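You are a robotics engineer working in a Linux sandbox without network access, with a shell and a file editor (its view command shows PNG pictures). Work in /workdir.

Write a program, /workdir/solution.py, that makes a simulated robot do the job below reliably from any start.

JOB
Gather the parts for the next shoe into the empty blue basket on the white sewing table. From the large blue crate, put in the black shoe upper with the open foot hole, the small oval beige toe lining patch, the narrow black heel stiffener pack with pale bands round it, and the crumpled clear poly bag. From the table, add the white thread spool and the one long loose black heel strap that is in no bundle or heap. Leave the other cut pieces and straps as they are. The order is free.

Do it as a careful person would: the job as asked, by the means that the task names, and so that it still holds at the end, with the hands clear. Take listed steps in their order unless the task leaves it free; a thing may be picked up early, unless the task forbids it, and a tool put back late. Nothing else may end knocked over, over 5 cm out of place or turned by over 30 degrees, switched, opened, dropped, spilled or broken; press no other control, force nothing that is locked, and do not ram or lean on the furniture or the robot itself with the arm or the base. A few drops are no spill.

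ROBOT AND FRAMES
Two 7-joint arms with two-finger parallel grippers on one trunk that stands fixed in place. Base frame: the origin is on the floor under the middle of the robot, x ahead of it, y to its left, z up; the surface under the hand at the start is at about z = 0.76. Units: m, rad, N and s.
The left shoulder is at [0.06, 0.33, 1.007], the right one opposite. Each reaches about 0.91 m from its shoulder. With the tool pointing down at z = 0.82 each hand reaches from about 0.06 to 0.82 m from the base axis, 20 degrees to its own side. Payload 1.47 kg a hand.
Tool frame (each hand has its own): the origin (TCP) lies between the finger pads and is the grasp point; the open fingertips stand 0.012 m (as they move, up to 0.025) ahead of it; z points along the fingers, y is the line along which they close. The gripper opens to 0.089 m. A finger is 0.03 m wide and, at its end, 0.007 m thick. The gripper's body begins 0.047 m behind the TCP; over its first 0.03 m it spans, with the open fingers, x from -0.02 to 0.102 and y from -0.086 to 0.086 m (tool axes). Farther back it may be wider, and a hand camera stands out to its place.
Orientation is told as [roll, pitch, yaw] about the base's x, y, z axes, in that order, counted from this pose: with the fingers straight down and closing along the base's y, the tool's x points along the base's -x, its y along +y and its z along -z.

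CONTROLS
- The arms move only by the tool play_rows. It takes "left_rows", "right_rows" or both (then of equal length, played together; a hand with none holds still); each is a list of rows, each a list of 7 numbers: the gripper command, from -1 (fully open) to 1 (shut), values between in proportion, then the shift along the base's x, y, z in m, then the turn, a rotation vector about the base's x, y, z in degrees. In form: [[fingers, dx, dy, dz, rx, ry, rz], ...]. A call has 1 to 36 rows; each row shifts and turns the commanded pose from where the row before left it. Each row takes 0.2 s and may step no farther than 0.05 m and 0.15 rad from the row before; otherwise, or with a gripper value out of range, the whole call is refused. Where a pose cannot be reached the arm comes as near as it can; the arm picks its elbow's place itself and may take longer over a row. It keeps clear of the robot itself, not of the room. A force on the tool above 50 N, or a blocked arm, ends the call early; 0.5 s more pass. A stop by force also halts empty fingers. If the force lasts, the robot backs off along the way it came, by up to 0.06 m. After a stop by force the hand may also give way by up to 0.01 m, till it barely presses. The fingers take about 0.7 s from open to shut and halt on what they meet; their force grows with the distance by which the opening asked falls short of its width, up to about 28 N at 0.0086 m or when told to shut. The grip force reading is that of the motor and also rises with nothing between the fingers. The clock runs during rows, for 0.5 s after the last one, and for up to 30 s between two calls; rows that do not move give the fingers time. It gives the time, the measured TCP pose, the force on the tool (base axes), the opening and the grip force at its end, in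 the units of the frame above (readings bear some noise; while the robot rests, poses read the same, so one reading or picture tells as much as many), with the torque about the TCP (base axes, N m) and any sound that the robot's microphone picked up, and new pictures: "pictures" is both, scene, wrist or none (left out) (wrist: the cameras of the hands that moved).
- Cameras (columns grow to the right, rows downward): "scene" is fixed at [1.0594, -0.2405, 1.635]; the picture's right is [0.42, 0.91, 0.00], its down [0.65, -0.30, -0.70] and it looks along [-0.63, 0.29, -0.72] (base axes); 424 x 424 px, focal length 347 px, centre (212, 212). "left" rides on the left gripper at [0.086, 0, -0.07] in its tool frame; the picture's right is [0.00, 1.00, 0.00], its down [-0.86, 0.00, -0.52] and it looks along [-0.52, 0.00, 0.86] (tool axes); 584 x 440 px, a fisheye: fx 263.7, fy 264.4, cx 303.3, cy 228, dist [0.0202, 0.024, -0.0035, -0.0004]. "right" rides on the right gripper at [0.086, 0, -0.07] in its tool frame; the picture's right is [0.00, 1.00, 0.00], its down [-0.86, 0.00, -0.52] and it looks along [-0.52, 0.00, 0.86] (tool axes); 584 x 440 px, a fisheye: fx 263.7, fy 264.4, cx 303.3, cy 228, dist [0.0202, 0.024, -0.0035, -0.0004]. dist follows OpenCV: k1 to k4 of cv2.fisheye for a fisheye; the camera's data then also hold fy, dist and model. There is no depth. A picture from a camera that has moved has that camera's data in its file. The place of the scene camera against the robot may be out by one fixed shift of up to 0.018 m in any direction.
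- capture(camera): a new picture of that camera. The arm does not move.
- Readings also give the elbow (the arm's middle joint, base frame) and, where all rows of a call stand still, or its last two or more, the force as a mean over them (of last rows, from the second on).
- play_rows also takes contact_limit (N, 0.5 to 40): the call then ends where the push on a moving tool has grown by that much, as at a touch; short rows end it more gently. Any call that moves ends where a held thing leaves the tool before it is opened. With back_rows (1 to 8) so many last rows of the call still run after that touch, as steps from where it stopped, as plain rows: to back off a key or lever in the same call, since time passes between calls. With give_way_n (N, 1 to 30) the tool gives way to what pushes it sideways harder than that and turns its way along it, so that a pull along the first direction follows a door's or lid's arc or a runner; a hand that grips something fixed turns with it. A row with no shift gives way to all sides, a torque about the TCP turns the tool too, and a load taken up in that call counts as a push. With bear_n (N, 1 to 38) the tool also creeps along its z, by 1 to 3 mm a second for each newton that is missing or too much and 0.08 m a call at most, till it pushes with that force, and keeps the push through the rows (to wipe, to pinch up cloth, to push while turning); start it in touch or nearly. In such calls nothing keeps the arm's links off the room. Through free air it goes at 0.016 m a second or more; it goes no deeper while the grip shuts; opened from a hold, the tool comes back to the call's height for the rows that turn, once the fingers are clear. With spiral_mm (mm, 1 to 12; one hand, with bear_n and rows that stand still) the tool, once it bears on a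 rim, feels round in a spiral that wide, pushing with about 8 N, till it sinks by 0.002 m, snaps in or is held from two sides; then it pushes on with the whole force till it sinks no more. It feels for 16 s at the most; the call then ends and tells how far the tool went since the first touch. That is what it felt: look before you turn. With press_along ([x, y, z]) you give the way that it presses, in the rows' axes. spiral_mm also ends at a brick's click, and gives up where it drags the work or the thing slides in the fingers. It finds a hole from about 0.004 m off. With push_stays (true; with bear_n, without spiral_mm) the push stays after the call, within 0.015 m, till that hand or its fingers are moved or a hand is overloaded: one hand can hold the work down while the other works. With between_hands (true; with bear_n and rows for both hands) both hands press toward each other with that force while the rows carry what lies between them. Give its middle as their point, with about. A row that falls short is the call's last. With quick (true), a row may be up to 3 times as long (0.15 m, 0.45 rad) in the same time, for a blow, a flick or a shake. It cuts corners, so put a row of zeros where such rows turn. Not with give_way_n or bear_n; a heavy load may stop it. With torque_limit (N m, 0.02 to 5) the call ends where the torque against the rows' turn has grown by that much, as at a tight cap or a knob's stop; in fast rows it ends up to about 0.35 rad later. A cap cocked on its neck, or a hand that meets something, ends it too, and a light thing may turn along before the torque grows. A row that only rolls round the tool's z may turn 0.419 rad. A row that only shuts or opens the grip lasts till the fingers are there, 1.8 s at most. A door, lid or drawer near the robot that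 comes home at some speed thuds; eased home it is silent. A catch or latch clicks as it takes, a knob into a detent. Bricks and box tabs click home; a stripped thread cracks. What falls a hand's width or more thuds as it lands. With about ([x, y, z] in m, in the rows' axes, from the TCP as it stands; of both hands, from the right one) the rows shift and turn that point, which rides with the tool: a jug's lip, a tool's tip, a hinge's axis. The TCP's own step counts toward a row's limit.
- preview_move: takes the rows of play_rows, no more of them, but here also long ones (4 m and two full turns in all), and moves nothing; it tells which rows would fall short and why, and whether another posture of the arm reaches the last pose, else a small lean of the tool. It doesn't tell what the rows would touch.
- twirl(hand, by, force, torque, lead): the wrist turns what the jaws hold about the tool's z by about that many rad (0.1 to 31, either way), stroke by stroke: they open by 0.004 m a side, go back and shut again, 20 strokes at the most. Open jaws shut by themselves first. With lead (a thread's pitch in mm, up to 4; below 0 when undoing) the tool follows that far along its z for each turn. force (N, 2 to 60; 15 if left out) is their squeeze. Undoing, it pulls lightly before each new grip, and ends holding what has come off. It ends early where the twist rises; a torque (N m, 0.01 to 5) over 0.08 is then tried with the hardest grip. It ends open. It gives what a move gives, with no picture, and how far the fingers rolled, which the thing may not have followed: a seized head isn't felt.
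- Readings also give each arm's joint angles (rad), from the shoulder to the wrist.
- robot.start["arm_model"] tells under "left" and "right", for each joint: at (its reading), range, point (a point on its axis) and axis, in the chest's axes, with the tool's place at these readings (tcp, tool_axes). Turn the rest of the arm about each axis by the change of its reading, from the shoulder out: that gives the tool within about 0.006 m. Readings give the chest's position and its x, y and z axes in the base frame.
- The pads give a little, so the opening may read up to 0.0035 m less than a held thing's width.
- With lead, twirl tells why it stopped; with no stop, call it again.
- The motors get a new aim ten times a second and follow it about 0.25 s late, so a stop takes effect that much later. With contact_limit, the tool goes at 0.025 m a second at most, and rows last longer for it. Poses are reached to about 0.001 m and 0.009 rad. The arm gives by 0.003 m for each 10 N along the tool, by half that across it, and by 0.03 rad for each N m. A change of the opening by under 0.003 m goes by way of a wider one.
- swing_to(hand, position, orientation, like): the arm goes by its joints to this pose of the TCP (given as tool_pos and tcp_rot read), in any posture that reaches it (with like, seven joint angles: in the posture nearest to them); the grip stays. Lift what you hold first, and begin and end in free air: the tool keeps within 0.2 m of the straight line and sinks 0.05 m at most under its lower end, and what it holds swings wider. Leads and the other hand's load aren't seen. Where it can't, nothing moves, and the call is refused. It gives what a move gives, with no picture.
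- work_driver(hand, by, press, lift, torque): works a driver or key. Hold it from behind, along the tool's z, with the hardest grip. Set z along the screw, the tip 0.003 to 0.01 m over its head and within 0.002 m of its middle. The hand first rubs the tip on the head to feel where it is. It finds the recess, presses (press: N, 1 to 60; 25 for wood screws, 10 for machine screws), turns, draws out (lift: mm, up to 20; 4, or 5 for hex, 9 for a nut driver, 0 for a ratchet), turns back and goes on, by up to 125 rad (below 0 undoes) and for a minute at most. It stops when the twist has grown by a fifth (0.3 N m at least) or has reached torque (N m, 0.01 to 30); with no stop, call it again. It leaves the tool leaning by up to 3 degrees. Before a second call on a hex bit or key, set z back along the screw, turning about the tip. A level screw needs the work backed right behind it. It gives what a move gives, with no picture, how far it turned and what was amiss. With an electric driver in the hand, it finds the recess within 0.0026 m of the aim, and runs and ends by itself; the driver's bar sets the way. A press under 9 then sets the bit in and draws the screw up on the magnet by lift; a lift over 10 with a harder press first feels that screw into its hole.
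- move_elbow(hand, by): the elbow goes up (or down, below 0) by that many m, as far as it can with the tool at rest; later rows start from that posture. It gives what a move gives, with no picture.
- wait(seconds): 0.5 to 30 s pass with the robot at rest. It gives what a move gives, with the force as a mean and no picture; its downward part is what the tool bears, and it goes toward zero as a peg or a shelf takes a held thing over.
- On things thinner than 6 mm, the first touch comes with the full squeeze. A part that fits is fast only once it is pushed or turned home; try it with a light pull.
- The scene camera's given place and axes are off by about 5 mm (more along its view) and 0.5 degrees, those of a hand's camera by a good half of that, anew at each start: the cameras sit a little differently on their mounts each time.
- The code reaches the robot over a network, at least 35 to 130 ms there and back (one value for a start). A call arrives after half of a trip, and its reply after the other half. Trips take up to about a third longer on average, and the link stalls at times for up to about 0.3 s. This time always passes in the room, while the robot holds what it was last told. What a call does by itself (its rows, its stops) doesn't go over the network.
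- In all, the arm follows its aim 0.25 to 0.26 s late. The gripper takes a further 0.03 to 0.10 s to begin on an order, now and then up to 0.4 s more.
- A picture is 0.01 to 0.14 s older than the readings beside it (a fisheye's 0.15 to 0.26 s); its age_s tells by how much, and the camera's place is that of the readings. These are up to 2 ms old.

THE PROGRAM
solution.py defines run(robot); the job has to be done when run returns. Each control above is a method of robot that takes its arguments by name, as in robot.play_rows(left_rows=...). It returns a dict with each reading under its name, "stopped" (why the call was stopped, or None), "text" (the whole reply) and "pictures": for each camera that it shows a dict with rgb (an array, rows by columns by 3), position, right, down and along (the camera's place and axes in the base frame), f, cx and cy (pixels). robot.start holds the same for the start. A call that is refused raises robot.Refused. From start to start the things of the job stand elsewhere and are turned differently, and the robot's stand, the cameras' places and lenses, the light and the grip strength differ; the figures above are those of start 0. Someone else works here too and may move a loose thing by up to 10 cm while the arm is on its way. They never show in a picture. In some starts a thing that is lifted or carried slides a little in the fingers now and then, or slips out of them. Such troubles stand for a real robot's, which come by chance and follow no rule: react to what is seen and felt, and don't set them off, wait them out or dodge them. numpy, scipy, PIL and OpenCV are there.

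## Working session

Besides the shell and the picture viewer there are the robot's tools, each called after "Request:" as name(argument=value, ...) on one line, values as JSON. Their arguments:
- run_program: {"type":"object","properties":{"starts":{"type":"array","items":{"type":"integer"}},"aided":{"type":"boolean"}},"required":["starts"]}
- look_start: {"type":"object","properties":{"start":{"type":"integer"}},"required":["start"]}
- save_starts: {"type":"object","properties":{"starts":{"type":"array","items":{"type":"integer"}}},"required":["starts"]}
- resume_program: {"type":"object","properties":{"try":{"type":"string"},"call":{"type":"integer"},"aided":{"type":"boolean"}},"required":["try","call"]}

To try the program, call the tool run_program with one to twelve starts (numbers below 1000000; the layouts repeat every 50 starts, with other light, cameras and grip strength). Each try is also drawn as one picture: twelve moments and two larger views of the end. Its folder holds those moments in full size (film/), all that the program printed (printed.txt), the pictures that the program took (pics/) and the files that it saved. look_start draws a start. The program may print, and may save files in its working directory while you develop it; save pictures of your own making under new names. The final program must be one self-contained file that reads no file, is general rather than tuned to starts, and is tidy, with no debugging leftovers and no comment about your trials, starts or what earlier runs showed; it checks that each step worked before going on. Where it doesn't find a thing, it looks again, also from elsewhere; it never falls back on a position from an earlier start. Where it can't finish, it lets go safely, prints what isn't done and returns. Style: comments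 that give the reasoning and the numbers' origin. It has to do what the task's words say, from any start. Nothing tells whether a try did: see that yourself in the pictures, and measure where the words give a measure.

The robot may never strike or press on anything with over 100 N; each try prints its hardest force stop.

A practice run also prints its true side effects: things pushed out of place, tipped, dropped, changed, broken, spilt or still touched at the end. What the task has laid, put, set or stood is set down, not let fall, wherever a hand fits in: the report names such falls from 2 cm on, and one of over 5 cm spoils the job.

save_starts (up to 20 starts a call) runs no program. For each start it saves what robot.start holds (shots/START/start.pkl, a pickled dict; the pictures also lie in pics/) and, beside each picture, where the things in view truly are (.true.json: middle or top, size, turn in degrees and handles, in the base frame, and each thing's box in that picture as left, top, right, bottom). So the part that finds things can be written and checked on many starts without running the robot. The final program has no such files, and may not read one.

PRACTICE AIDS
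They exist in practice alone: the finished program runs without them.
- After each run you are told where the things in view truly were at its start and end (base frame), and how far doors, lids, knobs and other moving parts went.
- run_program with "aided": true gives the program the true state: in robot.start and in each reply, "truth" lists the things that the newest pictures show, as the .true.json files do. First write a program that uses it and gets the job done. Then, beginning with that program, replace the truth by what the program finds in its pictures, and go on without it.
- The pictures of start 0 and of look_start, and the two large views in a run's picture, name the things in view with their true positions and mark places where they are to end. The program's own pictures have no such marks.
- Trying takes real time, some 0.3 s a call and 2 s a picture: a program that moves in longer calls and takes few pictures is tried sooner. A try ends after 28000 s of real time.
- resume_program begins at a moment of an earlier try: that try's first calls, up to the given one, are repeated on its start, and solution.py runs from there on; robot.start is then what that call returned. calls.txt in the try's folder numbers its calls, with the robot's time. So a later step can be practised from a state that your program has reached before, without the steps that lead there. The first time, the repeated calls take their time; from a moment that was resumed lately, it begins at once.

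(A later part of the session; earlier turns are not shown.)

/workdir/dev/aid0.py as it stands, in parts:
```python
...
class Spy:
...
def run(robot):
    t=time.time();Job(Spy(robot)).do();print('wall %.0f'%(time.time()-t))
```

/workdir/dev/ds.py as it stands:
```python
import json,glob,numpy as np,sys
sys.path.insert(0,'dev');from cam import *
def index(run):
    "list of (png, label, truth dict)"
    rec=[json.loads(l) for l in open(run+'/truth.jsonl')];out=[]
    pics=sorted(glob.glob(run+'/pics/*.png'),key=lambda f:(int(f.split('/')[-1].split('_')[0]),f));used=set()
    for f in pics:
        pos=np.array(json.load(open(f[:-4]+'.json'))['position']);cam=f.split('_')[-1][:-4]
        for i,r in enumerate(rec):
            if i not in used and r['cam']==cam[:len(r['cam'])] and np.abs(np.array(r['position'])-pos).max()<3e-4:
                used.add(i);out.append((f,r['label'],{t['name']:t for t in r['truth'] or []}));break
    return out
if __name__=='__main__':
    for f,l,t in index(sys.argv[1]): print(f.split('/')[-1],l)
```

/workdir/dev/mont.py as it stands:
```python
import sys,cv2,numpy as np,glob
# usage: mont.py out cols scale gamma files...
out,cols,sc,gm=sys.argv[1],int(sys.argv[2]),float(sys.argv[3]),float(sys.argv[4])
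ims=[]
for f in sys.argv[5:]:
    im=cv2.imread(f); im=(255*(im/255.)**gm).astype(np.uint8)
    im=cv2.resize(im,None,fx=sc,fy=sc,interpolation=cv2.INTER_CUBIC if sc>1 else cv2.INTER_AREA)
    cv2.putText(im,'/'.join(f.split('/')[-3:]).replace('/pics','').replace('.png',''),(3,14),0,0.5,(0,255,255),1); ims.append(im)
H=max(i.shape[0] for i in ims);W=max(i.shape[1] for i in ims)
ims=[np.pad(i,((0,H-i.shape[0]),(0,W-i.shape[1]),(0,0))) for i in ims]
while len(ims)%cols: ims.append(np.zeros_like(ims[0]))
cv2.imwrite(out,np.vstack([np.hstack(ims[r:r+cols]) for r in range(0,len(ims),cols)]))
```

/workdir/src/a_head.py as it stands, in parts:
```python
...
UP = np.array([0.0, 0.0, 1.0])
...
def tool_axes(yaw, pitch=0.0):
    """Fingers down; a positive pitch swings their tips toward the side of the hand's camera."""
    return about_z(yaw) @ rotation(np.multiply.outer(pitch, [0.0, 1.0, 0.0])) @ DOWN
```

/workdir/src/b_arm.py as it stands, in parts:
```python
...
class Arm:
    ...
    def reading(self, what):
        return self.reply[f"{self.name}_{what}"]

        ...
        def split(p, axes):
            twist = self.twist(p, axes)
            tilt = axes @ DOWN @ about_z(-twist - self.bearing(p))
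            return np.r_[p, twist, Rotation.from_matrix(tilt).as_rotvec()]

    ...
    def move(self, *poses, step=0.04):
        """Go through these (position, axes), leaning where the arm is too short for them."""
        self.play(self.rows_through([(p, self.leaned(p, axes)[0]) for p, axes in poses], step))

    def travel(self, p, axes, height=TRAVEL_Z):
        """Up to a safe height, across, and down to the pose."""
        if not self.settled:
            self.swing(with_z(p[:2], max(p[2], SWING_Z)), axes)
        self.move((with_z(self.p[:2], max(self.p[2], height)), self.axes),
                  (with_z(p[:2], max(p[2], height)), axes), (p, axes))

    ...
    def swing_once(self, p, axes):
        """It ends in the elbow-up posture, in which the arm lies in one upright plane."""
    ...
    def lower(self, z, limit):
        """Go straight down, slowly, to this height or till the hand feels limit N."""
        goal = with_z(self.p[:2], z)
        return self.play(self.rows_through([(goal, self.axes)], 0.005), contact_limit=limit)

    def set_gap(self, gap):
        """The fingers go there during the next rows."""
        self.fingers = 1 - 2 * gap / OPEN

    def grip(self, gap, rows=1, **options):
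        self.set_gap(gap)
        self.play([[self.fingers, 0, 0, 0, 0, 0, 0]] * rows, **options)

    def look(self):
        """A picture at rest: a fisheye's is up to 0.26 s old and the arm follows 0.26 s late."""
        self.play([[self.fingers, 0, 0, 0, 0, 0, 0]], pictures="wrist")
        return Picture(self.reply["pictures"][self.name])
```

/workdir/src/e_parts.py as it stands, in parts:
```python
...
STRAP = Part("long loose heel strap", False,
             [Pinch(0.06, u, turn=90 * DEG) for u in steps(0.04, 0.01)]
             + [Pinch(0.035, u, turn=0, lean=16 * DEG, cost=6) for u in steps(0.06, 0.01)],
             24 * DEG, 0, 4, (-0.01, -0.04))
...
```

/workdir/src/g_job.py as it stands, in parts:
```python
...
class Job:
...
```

Request:
run_program(starts=[53,60,109,68,102,14,125,81], aided=true)

```text
start 53: the program ran to its end; ended at 363 s after 169 calls; force stops 2, the hardest at 82 N; side effects: basket done was pushed out of place; basket done is still touched; picture: runs/013_start53/film.png
truly, at the start (base frame, m): shoe upper middle [0.586, 0.403, 0.674]; blue basket middle [0.464, -0.059, 0.813], turned -3.0 degrees; toe lining patch middle [0.698, 0.194, 0.719]; black heel stiffener pack middle [0.729, 0.197, 0.689], turned -90.0 degrees; empty poly bag middle [0.83, 0.28, 0.676]; white thread spool middle [0.766, -0.023, 0.786], turned -13.0 degrees; long loose heel strap middle [0.666, -0.054, 0.762]
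truly, at the end (base frame, m): shoe upper middle [0.279, -0.178, 0.782]; blue basket middle [0.258, -0.138, 0.814], turned -6.0 degrees; toe lining patch middle [0.242, -0.19, 0.764]; black heel stiffener pack middle [0.227, -0.079, 0.79], turned -99.0 degrees; empty poly bag middle [0.225, -0.195, 0.802]; white thread spool middle [0.139, -0.13, 0.766], turned -68.0 degrees; long loose heel strap middle [0.425, -0.159, 0.768]; pre-tension knob middle [0.704, -0.477, 1.115], turned to 0.0 degrees (shut -60.0, open 60.0); presser lifter middle [0.683, -0.508, 1.034], turned to -0.0 degrees (shut 0.0, open 60.0); thread tension knob middle [0.701, -0.478, 1.062], turned to 0.0 degrees (shut -60.0, open 60.0)
truly, parts that move: pre-tension knob turns from -60 (shut) to 60 (open) degrees: 0 at the start, 0 to 0 on the way, 0 at the end; thread tension knob turns from -60 (shut) to 60 (open) degrees: 0 at the start, 0 to 0 on the way, 0 at the end; presser lifter turns from 0 (shut) to 60 (open) degrees: -0 at the start, -0 to -0 on the way, -0 at the end; eye guard turns from 0 (shut) to 80 (open) degrees: 0 at the start, 0 to 0 on the way, 0 at the end
long loose heel strap: stopped in row 10 (right hand): the force on the tool passed its limit at 82 N (the readings are from after the stop); the commanded pose is now the measured one
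long loose heel strap: no arm can take it from there to the basket
long loose heel strap: no arm can take it from there to the basket
empty poly bag: stopped in row 1 (left hand): the held thing left the tool; the commanded pose is now the measured one
empty poly bag: the fingers are empty
Not in the basket: long loose heel strap
wall 1475

start 60: the program ran to its end; ended at 255 s after 129 calls; force stops 0; side effects: none; picture: runs/013_start60/film.png
truly, at the start (base frame, m): shoe upper middle [0.536, 0.503, 0.674]; blue basket middle [0.457, -0.132, 0.813], turned 91.0 degrees; toe lining patch middle [0.648, 0.294, 0.719]; black heel stiffener pack middle [0.679, 0.297, 0.689], turned -90.0 degrees; empty poly bag middle [0.78, 0.38, 0.676]; white thread spool middle [0.702, 0.1, 0.786], turned -138.0 degrees; long loose heel strap middle [0.616, 0.046, 0.761]; eye guard middle [0.673, -0.313, 0.988], turned to 0.0 degrees (shut 0.0, open 80.0); needle bar middle [0.722, -0.312, 1.016], slid to 0.0 (shut 0.0, open 0.032); pre-tension knob middle [0.654, -0.377, 1.115], turned to 0.0 degrees (shut -60.0, open 60.0); thread tension knob middle [0.651, -0.378, 1.062], turned to 0.0 degrees (shut -60.0, open 60.0); presser bar middle [0.738, -0.304, 0.994], slid to -0.0 (shut 0.0, open 0.013); pink-lined heel strap middle [0.732, -0.019, 0.778]; pink-lined heel strap middle [0.732, -0.001, 0.773]; pink-lined heel strap middle [0.735, -0.003, 0.776]; presser roller middle [0.722, -0.306, 0.944], turned to 0.0 degrees (shut 0.0, open 360.0)
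truly, at the end (base frame, m): shoe upper middle [0.5, -0.105, 0.776]; blue basket middle [0.457, -0.132, 0.813], turned 91.0 degrees; toe lining patch middle [0.508, -0.14, 0.769]; black heel stiffener pack middle [0.423, -0.097, 0.795], turned -179.0 degrees; empty poly bag middle [0.488, -0.088, 0.827]; white thread spool middle [0.425, -0.231, 0.79], turned -56.0 degrees; long loose heel strap middle [0.506, -0.083, 0.766]; eye guard middle [0.673, -0.313, 0.988], turned to 0.0 degrees (shut 0.0, open 80.0); banded heel strap middle [0.72, -0.093, 0.773]; presser roller middle [0.722, -0.306, 0.944], turned to 0.0 degrees (shut 0.0, open 360.0); pre-tension knob middle [0.654, -0.377, 1.115], turned to 0.0 degrees (shut -60.0, open 60.0); thread tension knob middle [0.651, -0.378, 1.062], turned to 0.0 degrees (shut -60.0, open 60.0); pink-lined heel strap middle [0.724, -0.089, 0.767]; banded heel strap middle [0.72, -0.092, 0.762]; stitch length dial middle [0.66, -0.52, 1.112], turned to 0.0 degrees (shut -60.0, open 60.0); pink-lined heel strap middle [0.723, -0.093, 0.764]
truly, parts that move: eye guard turns from 0 (shut) to 80 (open) degrees: 0 at the start, 0 to 0 on the way, 0 at the end; needle bar slides from 0 (shut) to 32 (open) mm: 0 at the start, 0 to 0 on the way, 0 at the end; pre-tension knob turns from -60 (shut) to 60 (open) degrees: 0 at the start, 0 to 0 on the way, 0 at the end; thread tension knob turns from -60 (shut) to 60 (open) degrees: 0 at the start, 0 to 0 on the way, 0 at the end; presser bar slides from 0 (shut) to 13 (open) mm: -0 at the start, -0 to -0 on the way, -0 at the end; presser roller turns from 0 (shut) to 360 (open) degrees: 0 at the start, 0 to 0 on the way, 0 at the end; presser lifter turns from 0 (shut) to 60 (open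) degrees: -0 at the start, -0 to -0 on the way, -0 at the end; speed dial turns from -60 (shut) to 60 (open) degrees: -60 at the start, -60 to -60 on the way, -60 at the end
white thread spool: the fingers are empty
black heel stiffener pack: stopped in row 7 (left hand): the held thing left the tool; the commanded pose is now the measured one
All six parts are in the basket.
wall 865

start 109: the program ran to its end; ended at 251 s after 119 calls; force stops 0; side effects: none; picture: runs/013_start109/film.png
truly, at the start (base frame, m): shoe upper middle [0.536, 0.404, 0.674]; blue basket middle [0.404, -0.321, 0.813], turned 177.0 degrees; toe lining patch middle [0.648, 0.194, 0.719]; black heel stiffener pack middle [0.679, 0.197, 0.689], turned -90.0 degrees; empty poly bag middle [0.78, 0.28, 0.676]; white thread spool middle [0.576, -0.098, 0.786], turned 176.0 degrees; long loose heel strap middle [0.616, -0.054, 0.761]; eye guard middle [0.674, -0.412, 0.988], turned to 0.0 degrees (shut 0.0, open 80.0); pre-tension knob middle [0.654, -0.477, 1.115], turned to 0.0 degrees (shut -60.0, open 60.0)
truly, at the end (base frame, m): shoe upper middle [0.412, -0.366, 0.777]; blue basket middle [0.404, -0.321, 0.813], turned 177.0 degrees; toe lining patch middle [0.4, -0.36, 0.77]; black heel stiffener pack middle [0.372, -0.284, 0.795], turned -93.0 degrees; empty poly bag middle [0.361, -0.345, 0.825]; white thread spool middle [0.494, -0.283, 0.79], turned 176.0 degrees; long loose heel strap middle [0.426, -0.358, 0.768]; eye guard middle [0.674, -0.412, 0.988], turned to 0.0 degrees (shut 0.0, open 80.0); thread tension knob middle [0.651, -0.478, 1.062], turned to 0.0 degrees (shut -60.0, open 60.0); presser lifter middle [0.633, -0.508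, 1.034], turned to -0.0 degrees (shut 0.0, open 60.0); pre-tension knob middle [0.654, -0.477, 1.115], turned to 0.0 degrees (shut -60.0, open 60.0); needle bar middle [0.722, -0.412, 1.016], slid to 0.0 (shut 0.0, open 0.032); presser roller middle [0.722, -0.406, 0.944], turned to 0.0 degrees (shut 0.0, open 360.0); presser bar middle [0.738, -0.404, 0.994], slid to -0.0 (shut 0.0, open 0.013); bobbin slide plate middle [0.722, -0.45, 0.928], slid to 0.0 (shut 0.0, open 0.031); stitch length dial middle [0.66, -0.62, 1.112], turned to 0.0 degrees (shut -60.0, open 60.0)
truly, parts that move: eye guard turns from 0 (shut) to 80 (open) degrees: 0 at the start, 0 to 0 on the way, 0 at the end; pre-tension knob turns from -60 (shut) to 60 (open) degrees: 0 at the start, 0 to 0 on the way, 0 at the end; stitch length dial turns from -60 (shut) to 60 (open) degrees: 0 at the start, 0 to 0 on the way, 0 at the end; green sew key slides from 0 (shut) to 2 (open) mm: -0 at the start, -0 to -0 on the way, -0 at the end; counter reset key slides from 0 (shut) to 2 (open) mm: -0 at the start, -0 to -0 on the way, -0 at the end; presser lifter turns from 0 (shut) to 60 (open) degrees: -0 at the start, -0 to -0 on the way, -0 at the end; yellow lamp key slides from 0 (shut) to 2 (open) mm: -0 at the start, -0 to -0 on the way, -0 at the end; thread tension knob turns from -60 (shut) to 60 (open) degrees: 0 at the start, 0 to 0 on the way, 0 at the end
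All six parts are in the basket.
wall 902

start 68: the program ran to its end; ended at 291 s after 134 calls; force stops 0; side effects: none; picture: runs/013_start68/film.png
truly, at the start (base frame, m): shoe upper middle [0.536, 0.403, 0.674]; blue basket middle [0.363, -0.358, 0.813], turned 74.0 degrees; toe lining patch middle [0.648, 0.194, 0.719]; black heel stiffener pack middle [0.679, 0.197, 0.689], turned -90.0 degrees; empty poly bag middle [0.78, 0.28, 0.676]; white thread spool middle [0.58, 0.032, 0.786], turned -57.0 degrees; long loose heel strap middle [0.616, -0.054, 0.761]; pink-lined heel strap middle [0.732, -0.119, 0.778]; eye guard middle [0.673, -0.413, 0.988], turned to 0.0 degrees (shut 0.0, open 80.0); pink-lined heel strap middle [0.732, -0.101, 0.773]; pink-lined heel strap middle [0.735, -0.103, 0.776]; pink-lined heel strap middle [0.735, -0.116, 0.773]; banded heel strap middle [0.733, -0.101, 0.767]; pink-lined heel strap middle [0.742, -0.131, 0.778]; banded heel strap middle [0.743, -0.115, 0.776]; pink-lined heel strap middle [0.729, -0.103, 0.762]
truly, at the end (base frame, m): shoe upper middle [0.416, -0.346, 0.777]; blue basket middle [0.363, -0.358, 0.813], turned 74.0 degrees; toe lining patch middle [0.405, -0.386, 0.771]; black heel stiffener pack middle [0.34, -0.314, 0.795], turned 164.0 degrees; empty poly bag middle [0.408, -0.301, 0.817]; white thread spool middle [0.303, -0.445, 0.79], turned -37.0 degrees; long loose heel strap middle [0.407, -0.389, 0.766]; presser lifter middle [0.633, -0.508, 1.034], turned to -0.0 degrees (shut 0.0, open 60.0); thread tension knob middle [0.651, -0.478, 1.062], turned to 0.0 degrees (shut -60.0, open 60.0); eye guard middle [0.673, -0.413, 0.988], turned to 0.0 degrees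 (shut 0.0, open 80.0); pre-tension knob middle [0.654, -0.477, 1.115], turned to 0.0 degrees (shut -60.0, open 60.0); stitch length dial middle [0.66, -0.62, 1.112], turned to 0.0 degrees (shut -60.0, open 60.0); strap snippet middle [0.624, -0.404, 0.761]; green sew key middle [0.639, -0.701, 1.032], slid to -0.0 (shut 0.0, open 0.002); strap snippet middle [0.631, -0.38, 0.761]; counter reset key middle [0.639, -0.733, 1.032], slid to -0.0 (shut 0.0, open 0.002)
truly, parts that move: eye guard turns from 0 (shut) to 80 (open) degrees: 0 at the start, 0 to 0 on the way, 0 at the end; thread tension knob turns from -60 (shut) to 60 (open) degrees: 0 at the start, 0 to 0 on the way, 0 at the end; pre-tension knob turns from -60 (shut) to 60 (open) degrees: 0 at the start, 0 to 0 on the way, 0 at the end; needle bar slides from 0 (shut) to 32 (open) mm: 0 at the start, 0 to 0 on the way, 0 at the end; presser lifter turns from 0 (shut) to 60 (open) degrees: -0 at the start, -0 to -0 on the way, -0 at the end; stitch length dial turns from -60 (shut) to 60 (open) degrees: 0 at the start, 0 to 0 on the way, 0 at the end; bobbin winder latch turns from -30 (shut) to 20 (open) degrees: -30 at the start, -30 to -30 on the way, -30 at the end; bobbin slide plate slides from 0 (shut) to 31 (open) mm: 0 at the start, 0 to 0 on the way, 0 at the end
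empty poly bag: stopped in row 1 (left hand): the held thing left the tool; the commanded pose is now the measured one
All six parts are in the basket.
wall 939

start 102: the program ran to its end; ended at 226 s after 113 calls; force stops 0; side effects: none; picture: runs/013_start102/film.png
truly, at the start (base frame, m): shoe upper middle [0.536, 0.403, 0.674]; blue basket middle [0.359, -0.079, 0.813], turned 7.0 degrees; toe lining patch middle [0.648, 0.194, 0.719]; black heel stiffener pack middle [0.679, 0.197, 0.689], turned -90.0 degrees; empty poly bag middle [0.78, 0.28, 0.676]; white thread spool middle [0.698, -0.021, 0.786], turned -148.0 degrees; long loose heel strap middle [0.616, -0.054, 0.761]
truly, at the end (base frame, m): shoe upper middle [0.387, -0.113, 0.78]; blue basket middle [0.359, -0.079, 0.813], turned 7.0 degrees; toe lining patch middle [0.366, -0.132, 0.77]; black heel stiffener pack middle [0.32, -0.028, 0.794], turned -89.0 degrees; empty poly bag middle [0.314, -0.108, 0.807]; white thread spool middle [0.454, -0.024, 0.79], turned -88.0 degrees; long loose heel strap middle [0.318, -0.128, 0.767]; thread tension knob middle [0.651, -0.478, 1.062], turned to 0.0 degrees (shut -60.0, open 60.0); strap snippet middle [0.616, -0.175, 0.761]; presser lifter middle [0.633, -0.508, 1.034], turned to -0.0 degrees (shut 0.0, open 60.0); eye guard middle [0.673, -0.413, 0.988], turned to 0.0 degrees (shut 0.0, open 80.0)
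truly, parts that move: pre-tension knob turns from -60 (shut) to 60 (open) degrees: 0 at the start, 0 to 0 on the way, 0 at the end; thread tension knob turns from -60 (shut) to 60 (open) degrees: 0 at the start, 0 to 0 on the way, 0 at the end; presser lifter turns from 0 (shut) to 60 (open) degrees: -0 at the start, -0 to -0 on the way, -0 at the end; eye guard turns from 0 (shut) to 80 (open) degrees: 0 at the start, 0 to 0 on the way, 0 at the end; stitch length dial turns from -60 (shut) to 60 (open) degrees: 0 at the start, 0 to 0 on the way, 0 at the end
All six parts are in the basket.
wall 783

start 14: the program ran to its end; ended at 237 s after 113 calls; force stops 0; side effects: none; picture: runs/013_start14/film.png
truly, at the start (base frame, m): shoe upper middle [0.536, 0.554, 0.674]; blue basket middle [0.416, -0.1, 0.813], turned -104.0 degrees; toe lining patch middle [0.648, 0.344, 0.719]; black heel stiffener pack middle [0.679, 0.347, 0.689], turned -90.0 degrees; empty poly bag middle [0.78, 0.43, 0.676]; white thread spool middle [0.708, 0.14, 0.786], turned -10.0 degrees; long loose heel strap middle [0.616, 0.096, 0.761]
truly, at the end (base frame, m): shoe upper middle [0.463, -0.087, 0.776]; blue basket middle [0.416, -0.1, 0.813], turned -104.0 degrees; toe lining patch middle [0.457, -0.117, 0.769]; black heel stiffener pack middle [0.391, -0.057, 0.795], turned 166.0 degrees; empty poly bag middle [0.457, -0.052, 0.819]; white thread spool middle [0.358, -0.189, 0.79], turned 30.0 degrees; long loose heel strap middle [0.47, -0.071, 0.766]; eye guard middle [0.674, -0.262, 0.988], turned to 0.0 degrees (shut 0.0, open 80.0); thread tension knob middle [0.651, -0.328, 1.062], turned to 0.0 degrees (shut -60.0, open 60.0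); needle bar middle [0.722, -0.262, 1.016], slid to 0.0 (shut 0.0, open 0.032); presser roller middle [0.722, -0.256, 0.944], turned to 0.0 degrees (shut 0.0, open 360.0); presser lifter middle [0.633, -0.358, 1.034], turned to -0.0 degrees (shut 0.0, open 60.0); feed wheel middle [0.722, -0.256, 0.918], turned to 0.0 degrees (shut 0.0, open 360.0); presser bar middle [0.738, -0.254, 0.994], slid to -0.0 (shut 0.0, open 0.013); pre-tension knob middle [0.654, -0.327, 1.115], turned to 0.0 degrees (shut -60.0, open 60.0); banded heel strap middle [0.72, -0.043, 0.773]
truly, parts that move: stitch length dial turns from -60 (shut) to 60 (open) degrees: 0 at the start, 0 to 0 on the way, 0 at the end; presser lifter turns from 0 (shut) to 60 (open) degrees: -0 at the start, -0 to -0 on the way, -0 at the end; thread tension knob turns from -60 (shut) to 60 (open) degrees: 0 at the start, 0 to 0 on the way, 0 at the end; green sew key slides from 0 (shut) to 2 (open) mm: -0 at the start, -0 to -0 on the way, -0 at the end; counter reset key slides from 0 (shut) to 2 (open) mm: -0 at the start, -0 to -0 on the way, -0 at the end; speed dial turns from -60 (shut) to 60 (open) degrees: -60 at the start, -60 to -60 on the way, -60 at the end; yellow lamp key slides from 0 (shut) to 2 (open) mm: -0 at the start, -0 to -0 on the way, -0 at the end; winder shaft turns from 0 (shut) to 360 (open) degrees: 0 at the start, 0 to 0 on the way, 0 at the end
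All six parts are in the basket.
wall 864

start 125: the program ran to its end; ended at 279 s after 130 calls; force stops 0; side effects: none; picture: runs/013_start125/film.png
truly, at the start (base frame, m): shoe upper middle [0.536, 0.454, 0.674]; blue basket middle [0.37, -0.32, 0.813], turned 151.0 degrees; toe lining patch middle [0.648, 0.244, 0.719]; black heel stiffener pack middle [0.679, 0.247, 0.689], turned -90.0 degrees; empty poly bag middle [0.78, 0.33, 0.676]; white thread spool middle [0.575, 0.065, 0.786], turned -79.0 degrees; long loose heel strap middle [0.616, -0.004, 0.761]; eye guard middle [0.674, -0.362, 0.988], turned to 0.0 degrees (shut 0.0, open 80.0); thread tension knob middle [0.651, -0.428, 1.062], turned to 0.0 degrees (shut -60.0, open 60.0)
truly, at the end (base frame, m): shoe upper middle [0.358, -0.372, 0.781]; blue basket middle [0.371, -0.32, 0.813], turned 151.0 degrees; toe lining patch middle [0.349, -0.375, 0.767]; black heel stiffener pack middle [0.358, -0.274, 0.795], turned -119.0 degrees; empty poly bag middle [0.314, -0.332, 0.824]; white thread spool middle [0.475, -0.338, 0.79], turned 2.0 degrees; long loose heel strap middle [0.291, -0.319, 0.768]; presser lifter middle [0.633, -0.458, 1.034], turned to -0.0 degrees (shut 0.0, open 60.0); thread tension knob middle [0.651, -0.428, 1.062], turned to 0.0 degrees (shut -60.0, open 60.0); eye guard middle [0.674, -0.362, 0.988], turned to 0.0 degrees (shut 0.0, open 80.0); pre-tension knob middle [0.654, -0.427, 1.115], turned to 0.0 degrees (shut -60.0, open 60.0); stitch length dial middle [0.66, -0.57, 1.112], turned to 0.0 degrees (shut -60.0, open 60.0); green sew key middle [0.639, -0.651, 1.032], slid to -0.0 (shut 0.0, open 0.002); counter reset key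 middle [0.639, -0.683, 1.032], slid to -0.0 (shut 0.0, open 0.002); strap snippet middle [0.632, -0.389, 0.761]; yellow lamp key middle [0.639, -0.716, 1.032], slid to -0.0 (shut 0.0, open 0.002)
truly, parts that move: eye guard turns from 0 (shut) to 80 (open) degrees: 0 at the start, 0 to 0 on the way, 0 at the end; thread tension knob turns from -60 (shut) to 60 (open) degrees: 0 at the start, 0 to 0 on the way, 0 at the end; stitch length dial turns from -60 (shut) to 60 (open) degrees: 0 at the start, 0 to 0 on the way, 0 at the end; green sew key slides from 0 (shut) to 2 (open) mm: -0 at the start, -0 to -0 on the way, -0 at the end; counter reset key slides from 0 (shut) to 2 (open) mm: -0 at the start, -0 to -0 on the way, -0 at the end; yellow lamp key slides from 0 (shut) to 2 (open) mm: -0 at the start, -0 to -0 on the way, -0 at the end; speed dial turns from -60 (shut) to 60 (open) degrees: -60 at the start, -60 to -60 on the way, -60 at the end; power switch slides from 0 (shut) to 16 (open) mm: 16 at the start, 16 to 16 on the way, 16 at the end
empty poly bag: stopped in row 1 (left hand): the held thing left the tool; the commanded pose is now the measured one
All six parts are in the basket.
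wall 936

start 81: the program ran to its end; ended at 252 s after 113 calls; force stops 0; side effects: none; picture: runs/013_start81/film.png
truly, at the start (base frame, m): shoe upper middle [0.536, 0.403, 0.674]; blue basket middle [0.37, -0.276, 0.813], turned -6.0 degrees; toe lining patch middle [0.648, 0.194, 0.719]; black heel stiffener pack middle [0.679, 0.197, 0.689], turned -90.0 degrees; empty poly bag middle [0.78, 0.28, 0.676]; white thread spool middle [0.713, 0.02, 0.786], turned -96.0 degrees; long loose heel strap middle [0.616, -0.054, 0.761]
truly, at the end (base frame, m): shoe upper middle [0.379, -0.319, 0.776]; blue basket middle [0.37, -0.276, 0.813], turned -6.0 degrees; toe lining patch middle [0.366, -0.328, 0.773]; black heel stiffener pack middle [0.339, -0.238, 0.795], turned 84.0 degrees; empty poly bag middle [0.297, -0.312, 0.812]; white thread spool middle [0.473, -0.252, 0.79], turned -96.0 degrees; long loose heel strap middle [0.336, -0.324, 0.769]; eye guard middle [0.673, -0.413, 0.988], turned to 0.0 degrees (shut 0.0, open 80.0); presser lifter middle [0.633, -0.508, 1.034], turned to -0.0 degrees (shut 0.0, open 60.0); thread tension knob middle [0.651, -0.478, 1.062], turned to 0.0 degrees (shut -60.0, open 60.0); stitch length dial middle [0.66, -0.62, 1.112], turned to 0.0 degrees (shut -60.0, open 60.0); pre-tension knob middle [0.654, -0.477, 1.115], turned to 0.0 degrees (shut -60.0, open 60.0); strap snippet middle [0.631, -0.38, 0.761]; strap snippet middle [0.624, -0.404, 0.761]; green sew key middle [0.639, -0.701, 1.032], slid to -0.0 (shut 0.0, open 0.002); presser roller middle [0.722, -0.406, 0.944], turned to 0.0 degrees (shut 0.0, open 360.0)
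truly, parts that move: stitch length dial turns from -60 (shut) to 60 (open) degrees: 0 at the start, 0 to 0 on the way, 0 at the end; pre-tension knob turns from -60 (shut) to 60 (open) degrees: 0 at the start, 0 to 0 on the way, 0 at the end; presser lifter turns from 0 (shut) to 60 (open) degrees: -0 at the start, -0 to -0 on the way, -0 at the end; thread tension knob turns from -60 (shut) to 60 (open) degrees: 0 at the start, 0 to 0 on the way, 0 at the end; green sew key slides from 0 (shut) to 2 (open) mm: -0 at the start, -0 to -0 on the way, -0 at the end; counter reset key slides from 0 (shut) to 2 (open) mm: -0 at the start, -0 to -0 on the way, -0 at the end; yellow lamp key slides from 0 (shut) to 2 (open) mm: -0 at the start, -0 to -0 on the way, -0 at the end; speed dial turns from -60 (shut) to 60 (open) degrees: -60 at the start, -60 to -60 on the way, -60 at the end
All six parts are in the basket.
wall 869
```

```bash
cd /workdir && ls runs | tail -8 | tr '\n' ' '; echo; sed -n '/== long loose/,$p' runs/013_start53/log.txt | sed 's/ q \[[^]]*\]//' | cut -c1-215 | head -24; echo ---60; sed -n '/== white/,/->/p' runs/013_start60/log.txt | sed 's/ q \[[^]]*\]//' | cut -c1-170 | head -14; sed -n '/== black heel/,/->/p' runs/013_start60/log.txt | sed 's/ q \[[^]]*\]//' | cut -c1-200 | head -18; echo ---125;  sed -n '/== empty/,/->/p' runs/013_start125/log.txt | sed 's/ q \[[^]]*\]//' | cut -c1-200 | head -22
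```

```text
013_start102 013_start109 013_start125 013_start14 013_start53 013_start60 013_start68 013_start81 
== long loose heel strap Seen(centre=array([ 0.666, -0.054]), angle=0.11710874722119476, length=0.15954672241210938, width=0.01711724281311035, base=0.76, top=0.767, bed=None)
43.1 swin l 0  [0.3617 0.1533 1.0796] [  0.   0. 150.] F [-0.4, 0.3, -0.5] gap 0.0887 0.2 
45.6 swin l 0  [0.3336 0.3455 1.2354] [  0. -31. -72.] F [0.2, -0.3, 0.9] gap 0.0887 0.1 
49.2 swin r 0  [ 0.3821 -0.1937  1.08  ] [   0.    0. -157.] F [-1.3, -0.9, 0.2] gap 0.0887 0.2 
51.4 swin r 0  [ 0.7273 -0.0469  0.9994] [  -2.   14. -174.] F [-0.5, 0.5, 0.3] gap 0.0887 0.0 
53.0 play r 4  [ 0.7287 -0.046   0.8775] [   0.    8. -173.] F [0.6, 0.1, -0.4] gap 0.0887 0.1 
53.8 play r 1 {'pictures': 'wrist'} [ 0.7286 -0.0461  0.8774] [   0.    8. -173.] F [-0.5, 0.4, -0.4] gap 0.0887 0.1 
   close Seen(centre=array([ 0.666, -0.054]), angle=0.11710874722119476, length=0.15954672241210938, width=0.01711724281311035, base=0.76, top=0.767, bed=None)
55.4 play r 3  [ 0.7274 -0.0478  0.8056] [   0.    8. -173.] F [-0.2, -0.4, -1.3] gap 0.035 0.1 
57.3 play r 8 {'contact_limit': 3} [ 0.7282 -0.047   0.7864] [   0.    8. -173.] F [0.2, -0.2, 0.8] gap 0.035 0.0 stopped in row 6 (right hand): the force on the tool changed by as much as was asked; the commanded p
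59.9 play r 6 {'bear_n': 4} [ 0.7281 -0.0468  0.7866] [   0.    8. -173.] F [-2.7, -1.1, 4.2] gap 0.0069 27.6 
62.7 play r 10  [ 0.7974 -0.0462  0.8453] [  -4.   22. -174.] F [-0.9, 0.0, 0.1] gap 0.0061 28.0 
66.4 play r 15  [ 0.4502 -0.093   1.0518] [ -0.   8. 177.] F [0.5, -1.2, -0.8] gap 0.0061 27.3 
67.4 play r 1 {'pictures': 'wrist'} [ 0.4507 -0.0931  1.0518] [ -0.   8. 177.] F [1.0, 0.3, 0.1] gap 0.0061 28.1 
   basket [ 0.296 -0.05 ] -14.0
69.3 play r 5  [ 0.2796 -0.0776  1.0545] [  0.   8. 166.] F [0.3, 0.9, -0.2] gap 0.0015 28.0 
72.1 play r 11  [ 0.3391 -0.0922  0.8248] [  0.   8. 166.] F [-0.4, 1.0, 2.0] gap 0.0013 27.9 
74.2 play r 10 {'contact_limit': 4} [ 0.3401 -0.0924  0.8012] [  0.   8. 166.] F [1.0, -0.8, 3.3] gap 0.0013 27.8 stopped in row 7 (right hand): the force on the tool changed by as much as was asked; the commanded p
75.0 play r 1  [ 0.339  -0.0932  0.8034] [  0.   8. 166.] F [0.8, -0.6, 1.9] gap 0.0013 27.8 
76.8 play r 4  [ 0.3391 -0.0932  0.8035] [  0.   8. 166.] F [-0.2, 0.5, 0.9] gap 0.0349 0.0 
78.6 play r 6  [ 0.3396 -0.0938  0.8799] [  0.   8. 166.] F [0.0, 0.5, -0.6] gap 0.0349 0.0 
80.5 play r 6  [ 0.2625 -0.0491  1.0014] [ -0.  -0. 176.] F [-0.3, -0.4, 0.2] gap 0.0892 0.1 
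81.3 play r 1 {'pictures': 'wrist'} [ 0.2628 -0.0495  1.0012] [ -0.  -0. 175.] F [-0.1, 0.3, -0.4] gap 0.0892 0.1 
   -> [ 0.198 -0.048] {'centre': [0.405, -0.131, 0.766], 'corners': [[0.475, -0.156, 0.761], [0.338, -0.103, 0.777], [0.33, -0.116, 0.776], [0.475, -0.156, 0.761]], 'top_z': 0.777}
---60
== white thread spool Seen(centre=array([0.702, 0.1  ]), angle=-0.8377580409572782, length=0.041, width=0.041, base=0.76, top=0.812, bed=None)
16.0 play l 4  [0.7017 0.099  0.925 ] [   0.   -0. -180.] F [0.3, 0.3, -0.8] gap 0.0888 0.2 
16.8 play l 1 {'pictures': 'wrist'} [0.7017 0.099  0.9255] [   0.    0. -180.] F [-0.2, 0.0, -0.2] gap 0.0888 0.0 
   close Seen(centre=array([0.702, 0.1  ]), angle=-0.8377580409572782, length=0.041, width=0.041, base=0.76, top=0.812, bed=None)
19.7 play l 4  [0.7022 0.1    0.8464] [   0.    0. -180.] F [-0.4, 0.6, 1.1] gap 0.0747 0.0 
22.6 play l 11 {'contact_limit': 4} [0.7027 0.0999 0.7913] [   0.    0. -180.] F [0.8, 0.3, 0.8] gap 0.0747 0.0 
23.8 play l 1  [0.7027 0.1    0.7913] [   0.    0. -180.] F [-0.4, -0.5, -0.9] gap 0.0403 28.1 
25.5 play l 5  [0.7019 0.1004 0.8511] [   0.   -0. -180.] F [-0.7, -0.8, 0.4] gap 0.0403 28.3 
29.4 play l 15  [ 0.4245 -0.2322  0.9569] [   0.    0. -100.] F [0.1, 0.3, -0.9] gap 0.0396 28.0 
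30.3 play l 1 {'pictures': 'wrist'} [ 0.4249 -0.2325  0.9569] [   0.    0. -100.] F [0.7, -0.4, -0.2] gap 0.0396 27.6 
   basket [ 0.457 -0.132] 91.0
32.2 play l 6  [ 0.4251 -0.2312  0.8339] [   0.    0. -100.] F [-1.4, -0.1, 0.6] gap 0.0367 1.9 
33.2 play l 10 {'contact_limit': 2} [ 0.4251 -0.231   0.8334] [   0.    0. -100.] F [0.6, -0.4, 0.3] gap 0.017 27.9 stopped in row 2 (left hand): the force on the tool ch
34.4 play l 1  [ 0.4259 -0.2298  0.8328] [   0.    0. -100.] F [-0.3, -0.6, -1.0] gap 0.0752 0.2 
== black heel stiffener pack Seen(centre=array([0.679, 0.297]), angle=0.0, length=0.19, width=0.066, base=0.659, top=0.719, bed=None)
155.1 play l 8  [0.6787 0.2999 0.8295] [  -0.    0. -180.] F [1.0, 1.1, 0.5] gap 0.0889 0.0 
155.9 play l 1 {'pictures': 'wrist'} [0.6786 0.2996 0.8296] [  -0.    0. -180.] F [-1.0, 0.4, -1.3] gap 0.0889 0.1 
   close Seen(centre=array([0.679, 0.297]), angle=0.0, length=0.19, width=0.066, base=0.659, top=0.719, bed=None)
157.5 play l 4  [0.6794 0.2982 0.7479] [  -0.    0. -180.] F [0.2, 0.0, 0.2] gap 0.0889 0.0 
158.2 play l 1  [0.6788 0.3033 0.748 ] [  -0.    0. -180.] F [-0.1, -0.8, 0.1] gap 0.0889 0.1 
160.1 play l 6 {'contact_limit': 3} [0.6792 0.3056 0.7276] [  -0.    0. -180.] F [0.2, 2.6, 0.6] gap 0.0889 0.0 stopped in row 6 (left hand): the force on the tool changed by as much as was asked; the
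163.1 play l 12 {'bear_n': 3} [0.6788 0.3082 0.7268] [  0.   1. 180.] F [-0.5, 0.2, 3.9] gap 0.0889 0.4 
165.2 play l 8  [0.678  0.3206 0.725 ] [  -0.    0. -180.] F [-0.4, 0.0, -0.1] gap 0.0889 0.0 
166.4 play l 3 {'contact_limit': 4} [0.6783 0.3218 0.7141] [  -0.    0. -180.] F [-0.1, 0.3, 0.8] gap 0.0889 0.2 
168.1 play l 1  [0.6796 0.3212 0.7167] [  0.   1. 180.] F [1.2, -1.4, 3.2] gap 0.0646 27.5 
169.8 play l 5  [0.6793 0.3206 0.776 ] [  0.   0. 180.] F [0.8, -0.4, -3.1] gap 0.0646 27.5 
171.9 play l 20  [0.6782 0.3159 0.99  ] [  -0.    1. -180.] F [0.0, 1.2, 2.7] gap 0.0 22.6 stopped in row 7 (left hand): the held thing left the tool; the commanded pose is now the measured one
173.3 play l 1  [0.6771 0.3161 0.9841] [  -0.    1. -180.] F [-0.5, 0.5, -0.7] gap 0.0886 0.1 
177.3 play l 13  [ 0.4349 -0.1108  0.9941] [ -0.  -1. 132.] F [-0.3, 0.4, -0.4] gap 0.0886 0.2 
178.8 play l 1 {'pictures': 'wrist'} [ 0.4349 -0.1108  0.9941] [ -0.  -1. 132.] F [0.0, -0.6, 0.0] gap 0.0886 0.1 
   -> [ 0.432 -0.232] {'centre': [0.681, 0.304, 0.689], 'size': [0.066, 0.19, 0.06], 'yaw': -90.0, 'tilt': 0, 'foot_top_z': [0.659, 0.719]}
== black heel stiffener pack Seen(centre=array([0.681, 0.304]), angle=0.0, length=0.19, width=0.066, base=0.659, top=0.719, bed=None)
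---125
== empty poly bag Seen(centre=array([0.76652911, 0.3453475 ]), angle=3.070914222471853, length=0.13728469848632813, width=0.11328282165527344, base=0.659, top=0.713, bed=None)
219.4 play l 15  [0.7208 0.3198 0.8227] [  -0.   -0. -120.] F [-0.6, -0.2, -0.9] gap 0.0889 0.0 
220.2 play l 1 {'pictures': 'wrist'} [0.7209 0.3197 0.8229] [  -0.    0. -120.] F [0.4, -0.7, 0.4] gap 0.0889 0.0 
   close Seen(centre=array([0.76652911, 0.3453475 ]), angle=3.070914222471853, length=0.13728469848632813, width=0.11328282165527344, base=0.659, top=0.713, bed=None)
222.1 play l 4  [0.7207 0.3191 0.7485] [  -0.    0. -120.] F [0.4, -0.8, -0.2] gap 0.0695 0.1 
225.9 play l 17 {'contact_limit': 3} [0.7204 0.3189 0.6795] [  -0.    0. -120.] F [0.2, -0.5, 0.1] gap 0.0695 0.3 stopped in row 16 (left hand): the force on the tool changed by as much as was asked; 
227.3 play l 6 {'bear_n': 2} [0.7231 0.3186 0.685 ] [   1.    0. -120.] F [0.9, -0.5, 1.5] gap 0.0017 24.9 stopped in row 1 (left hand): the held thing left the tool; the commanded pose is now the mea
228.7 play l 1  [0.7227 0.319  0.6837] [   0.    0. -120.] F [-0.4, -0.3, 1.2] gap 0.0697 0.1 
231.4 play l 11  [0.7226 0.3197 0.958 ] [   0.    0. -120.] F [0.6, -0.8, -1.1] gap 0.0697 0.0 
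235.8 play l 19  [ 0.3396 -0.3168  1.0005] [  9.   4. 177.] F [0.4, 0.2, 0.8] gap 0.0883 0.1 
236.6 play l 1 {'pictures': 'wrist'} [ 0.3396 -0.3165  1.    ] [  9.   4. 177.] F [0.4, -0.6, 0.1] gap 0.0883 0.1 
   -> [-0.038 -0.764] {'centre': [0.775, 0.33, 0.674], 'corners': [[0.822, 0.281, 0.67], [0.839, 0.381, 0.651], [0.718, 0.34, 0.707], [0.736, 0.295, 0.664]], 'top_z': 0.713}
== empty poly bag Seen(centre=array([0.79282178, 0.31823303]), angle=0.326701023038544, length=0.12775757598876952, width=0.08925496673583984, base=0.659, top=0.713, bed=None)
247.6 play l 23  [0.7602 0.2775 0.8241] [-0.  0. 60.] F [0.0, 0.5, 0.5] gap 0.0883 0.0 
248.4 play l 1 {'pictures': 'wrist'} [0.7601 0.2776 0.8237] [ 0. -0. 60.] F [0.2, 1.1, 1.1] gap 0.0883 0.1 
   close Seen(centre=array([0.79282178, 0.31823303]), angle=0.326701023038544, length=0.12775757598876952, width=0.08925496673583984, base=0.659, top=0.713, bed=None)
250.5 play l 4  [0.7598 0.2766 0.7462] [ 0. -0. 60.] F [-0.4, -0.8, -0.2] gap 0.0697 0.0 
254.2 play l 17 {'contact_limit': 3} [0.7609 0.277  0.6777] [ 0. -0. 60.] F [-0.7, 0.7, 1.5] gap 0.0697 0.9 stopped in row 15 (left hand): the force on the tool changed by as much as was asked; the co
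256.6 play l 6 {'bear_n': 2} [0.7621 0.2767 0.6837] [-0. -0. 60.] F [-1.0, 0.9, 2.4] gap 0.0016 21.7 
259.2 play l 9  [0.7036 0.2606 0.7426] [-0. -0. 60.] F [-0.2, -0.5, -0.3] gap 0.0016 24.8 
266.9 play l 31  [ 0.3175 -0.3344  1.0411] [  14.    1. -160.] F [-0.4, -0.5, 0.1] gap 0.0016 24.7 
268.5 play l 1 {'pictures': 'wrist'} [ 0.3165 -0.335   1.0407] [  14.    1. -160.] F [-1.3, 0.7, 0.1] gap 0.0016 25.3 
```

```bash
cd /workdir && sed -n 26,42p runs/013_start53/calls.txt | tr '\n' ';'; ls runs/013_start53/pics | grep png | head -14 | tr '\n' ' '; python3 - <<'EOF'
import sys;sys.path.insert(0,'dev')
from ds import *
I=index('runs/013_start53')
for p,l,t in I[:14]: print(p.split('/')[-1],l)
fs=[p for p,l,t in I if 'strap' in l][:2]+[p for p,l,t in I if l=='watch'][2:4]
import subprocess;subprocess.run(['python3','dev/mont.py','viz/m.png','2','1.3','0.8']+fs)
EOF
```

```text
26 53.0 s play_rows;27 53.8 s play_rows;28 55.4 s play_rows;29 57.3 s play_rows;30 59.9 s play_rows;31 62.7 s play_rows;32 66.4 s play_rows;33 66.5 s capture;34 67.4 s play_rows;35 69.3 s play_rows;36 72.1 s play_rows;37 74.2 s play_rows;38 75.0 s play_rows;39 76.8 s play_rows;40 78.6 s play_rows;41 80.5 s play_rows;42 81.3 s play_rows;000_left.png 000_right.png 000_scene.png 005_left.png 007_left.png 016_right.png 017_left.png 025_left.png 027_left.png 035_right.png 043_left.png 044_right.png 055_right.png 057_right.png 000_left.png start
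000_right.png start
000_scene.png start
005_left.png search white thread spool
007_left.png close white thread spool
016_right.png watch
017_left.png watch
025_left.png check white thread spool
027_left.png search long loose heel strap
035_right.png close long loose heel strap
043_left.png watch
044_right.png watch
055_right.png check long loose heel strap
057_right.png search long loose heel strap
```

View /workdir/viz/m.png

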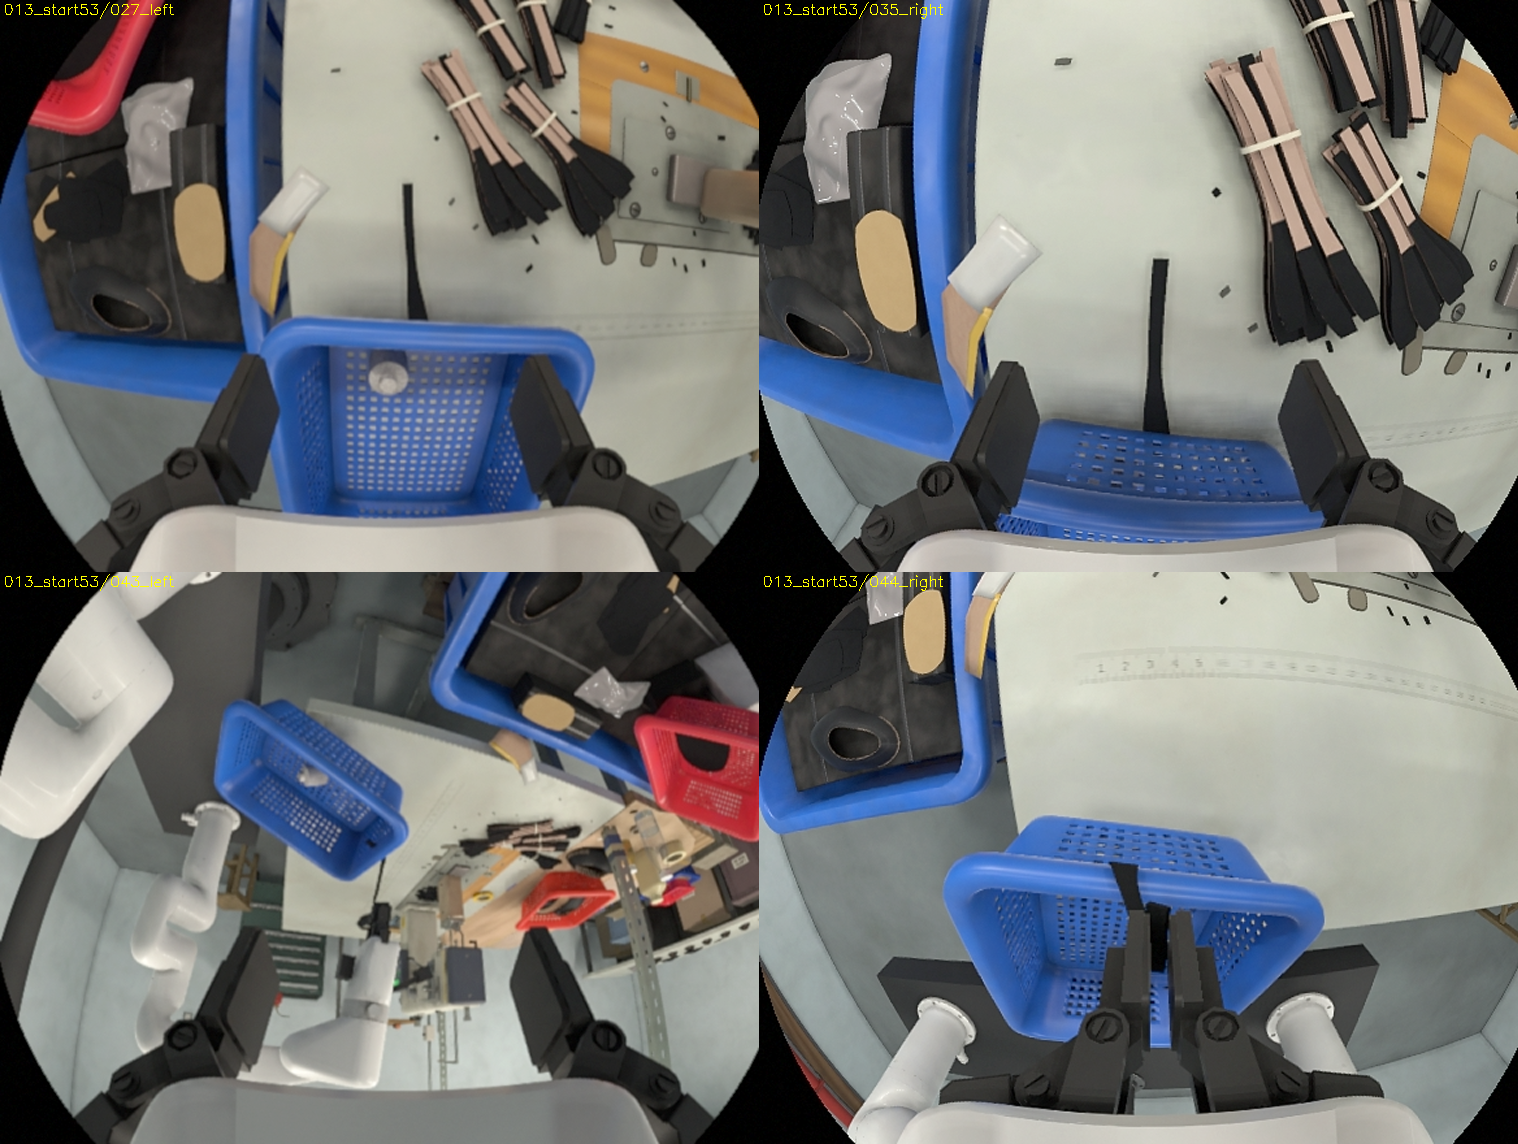

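```bash
cd /workdir && cat > dev/exp2.py <<'EOF'

def run(robot):
    if 'arm_model' not in robot.start:
        robot.start['arm_model']={'left':{'point':[[0.06,0.33,0]]},'right':{'point':[[0.06,-0.33,0]]}}
    j=Job(Spy(robot));L,R=j.worker,j.watcher;R.fingers=1.0;R.settled=True
    L.set_gap(0.03)
    yaw=np.pi*0.75
    L.travel(np.array([0.41,-0.02,0.83]),tool_axes(yaw),1.0)
    L.lower(0.77,3)
    L.grip(0.03,rows=4,bear_n=12,push_stays=True);print('left',L.p,L.reading('force'))
    for i in range(8):
        try: R.move((R.p+(0.006,0,0.001 if i<3 else 0),R.axes),step=0.003)
        except Setback as e: print(e);break
        print(R.reading('tool_pos'),R.reading('force'),R.reading('finger_gap'),'L',R.reply['left_force'])
    R.look();L.r=None
    print(TRUTH[STRAP.name]['corners'],TRUTH[STRAP.name]['top_z'],TRUTH['blue basket']['centre'])
    L.move((L.p+0.15*UP,L.axes),step=0.02)
    R.move((R.p+(0.02,0,0.02),R.axes),step=0.01);R.look();L.look()
    print(TRUTH[STRAP.name]['corners'],TRUTH[STRAP.name]['top_z'],TRUTH['blue basket']['centre'],R.reading('finger_gap'))
EOF
cat src/a_head.py src/b_arm.py src/c_room.py src/e_parts.py src/f_plan.py src/g_job.py dev/aid0.py dev/exp2.py > solution.py
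```

```text
(no output)
```

Request:
resume_program(try="013_start53", call=30, aided=true)

```text
start 53: the program crashed; ended at 60 s after 2 calls; force stops 0; side effects: strap is still touched; picture: runs/014_start53/film.png
truly, at the start (base frame, m): shoe upper middle [0.586, 0.403, 0.674]; blue basket middle [0.464, -0.059, 0.813], turned -3.0 degrees; toe lining patch middle [0.698, 0.194, 0.719]; black heel stiffener pack middle [0.729, 0.197, 0.689], turned -90.0 degrees; empty poly bag middle [0.83, 0.28, 0.676]; white thread spool middle [0.766, -0.023, 0.786], turned -13.0 degrees; long loose heel strap middle [0.666, -0.054, 0.762]
truly, at the end (base frame, m): shoe upper middle [0.586, 0.403, 0.674]; blue basket middle [0.464, -0.059, 0.813], turned -3.0 degrees; toe lining patch middle [0.698, 0.194, 0.719]; black heel stiffener pack middle [0.729, 0.197, 0.689], turned -90.0 degrees; empty poly bag middle [0.83, 0.28, 0.676]; white thread spool middle [0.566, -0.03, 0.79], turned 28.0 degrees; long loose heel strap middle [0.667, -0.054, 0.763]; strap snippet middle [0.729, -0.089, 0.761]; strap snippet middle [0.789, -0.073, 0.761]; pink-lined heel strap middle [0.782, -0.101, 0.773]; strap snippet middle [0.706, -0.114, 0.761]; banded heel strap middle [0.783, -0.101, 0.767]; pink-lined heel strap middle [0.779, -0.103, 0.762]; pink-lined heel strap middle [0.785, -0.103, 0.776]; pink-lined heel strap middle [0.782, -0.105, 0.77]; pink-lined heel strap middle [0.784, -0.103, 0.764]
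truly, parts that move: pre-tension knob turns from -60 (shut) to 60 (open) degrees: 0 at the start, 0 to 0 on the way, 0 at the end; thread tension knob turns from -60 (shut) to 60 (open) degrees: 0 at the start, 0 to 0 on the way, 0 at the end; presser lifter turns from 0 (shut) to 60 (open) degrees: -0 at the start, -0 to -0 on the way, -0 at the end; eye guard turns from 0 (shut) to 80 (open) degrees: 0 at the start, 0 to 0 on the way, 0 at the end
Traceback (most recent call last):
  File "solution.py", line 741, in run
    L.travel(np.array([0.41,-0.02,0.83]),tool_axes(yaw),1.0)
    ~~~~~~~~^^^^^^^^^^^^^^^^^^^^^^^^^^^^^^^^^^^^^^^^^^^^^^^^
  File "solution.py", line 193, in travel
    self.swing(with_z(p[:2], max(p[2], SWING_Z)), axes)
    ~~~~~~~~~~^^^^^^^^^^^^^^^^^^^^^^^^^^^^^^^^^^^^^^^^^
  File "solution.py", line 206, in swing
    self.swing_once(p, axes)
    ~~~~~~~~~~~~~~~^^^^^^^^^
  File "solution.py", line 212, in swing_once
    self.reply = self.robot.swing_to(
                 ~~~~~~~~~~~~~~~~~~~^
  File "solution.py", line 685, in f
    o=getattr(s.r,n)(**k);s.note(o)
Refused: it found no way there; nothing moved
```

```bash
cd /workdir && python3 - <<'EOF'
s=open('dev/exp2.py').read()
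s=s.replace("""    yaw=np.pi*0.75
    L.travel(np.array([0.41,-0.02,0.83]),tool_axes(yaw),1.0)
""","""    yaw=np.pi*0.95
    L.swing_once(np.array([0.37,0.12,1.0]),tool_axes(yaw))
    L.travel(np.array([0.385,-0.005,0.83]),tool_axes(yaw),0.96)
""")
open('dev/exp2.py','w').write(s)
EOF
cat src/a_head.py src/b_arm.py src/c_room.py src/e_parts.py src/f_plan.py src/g_job.py dev/aid0.py dev/exp2.py > solution.py
```

```text
(no output)
```

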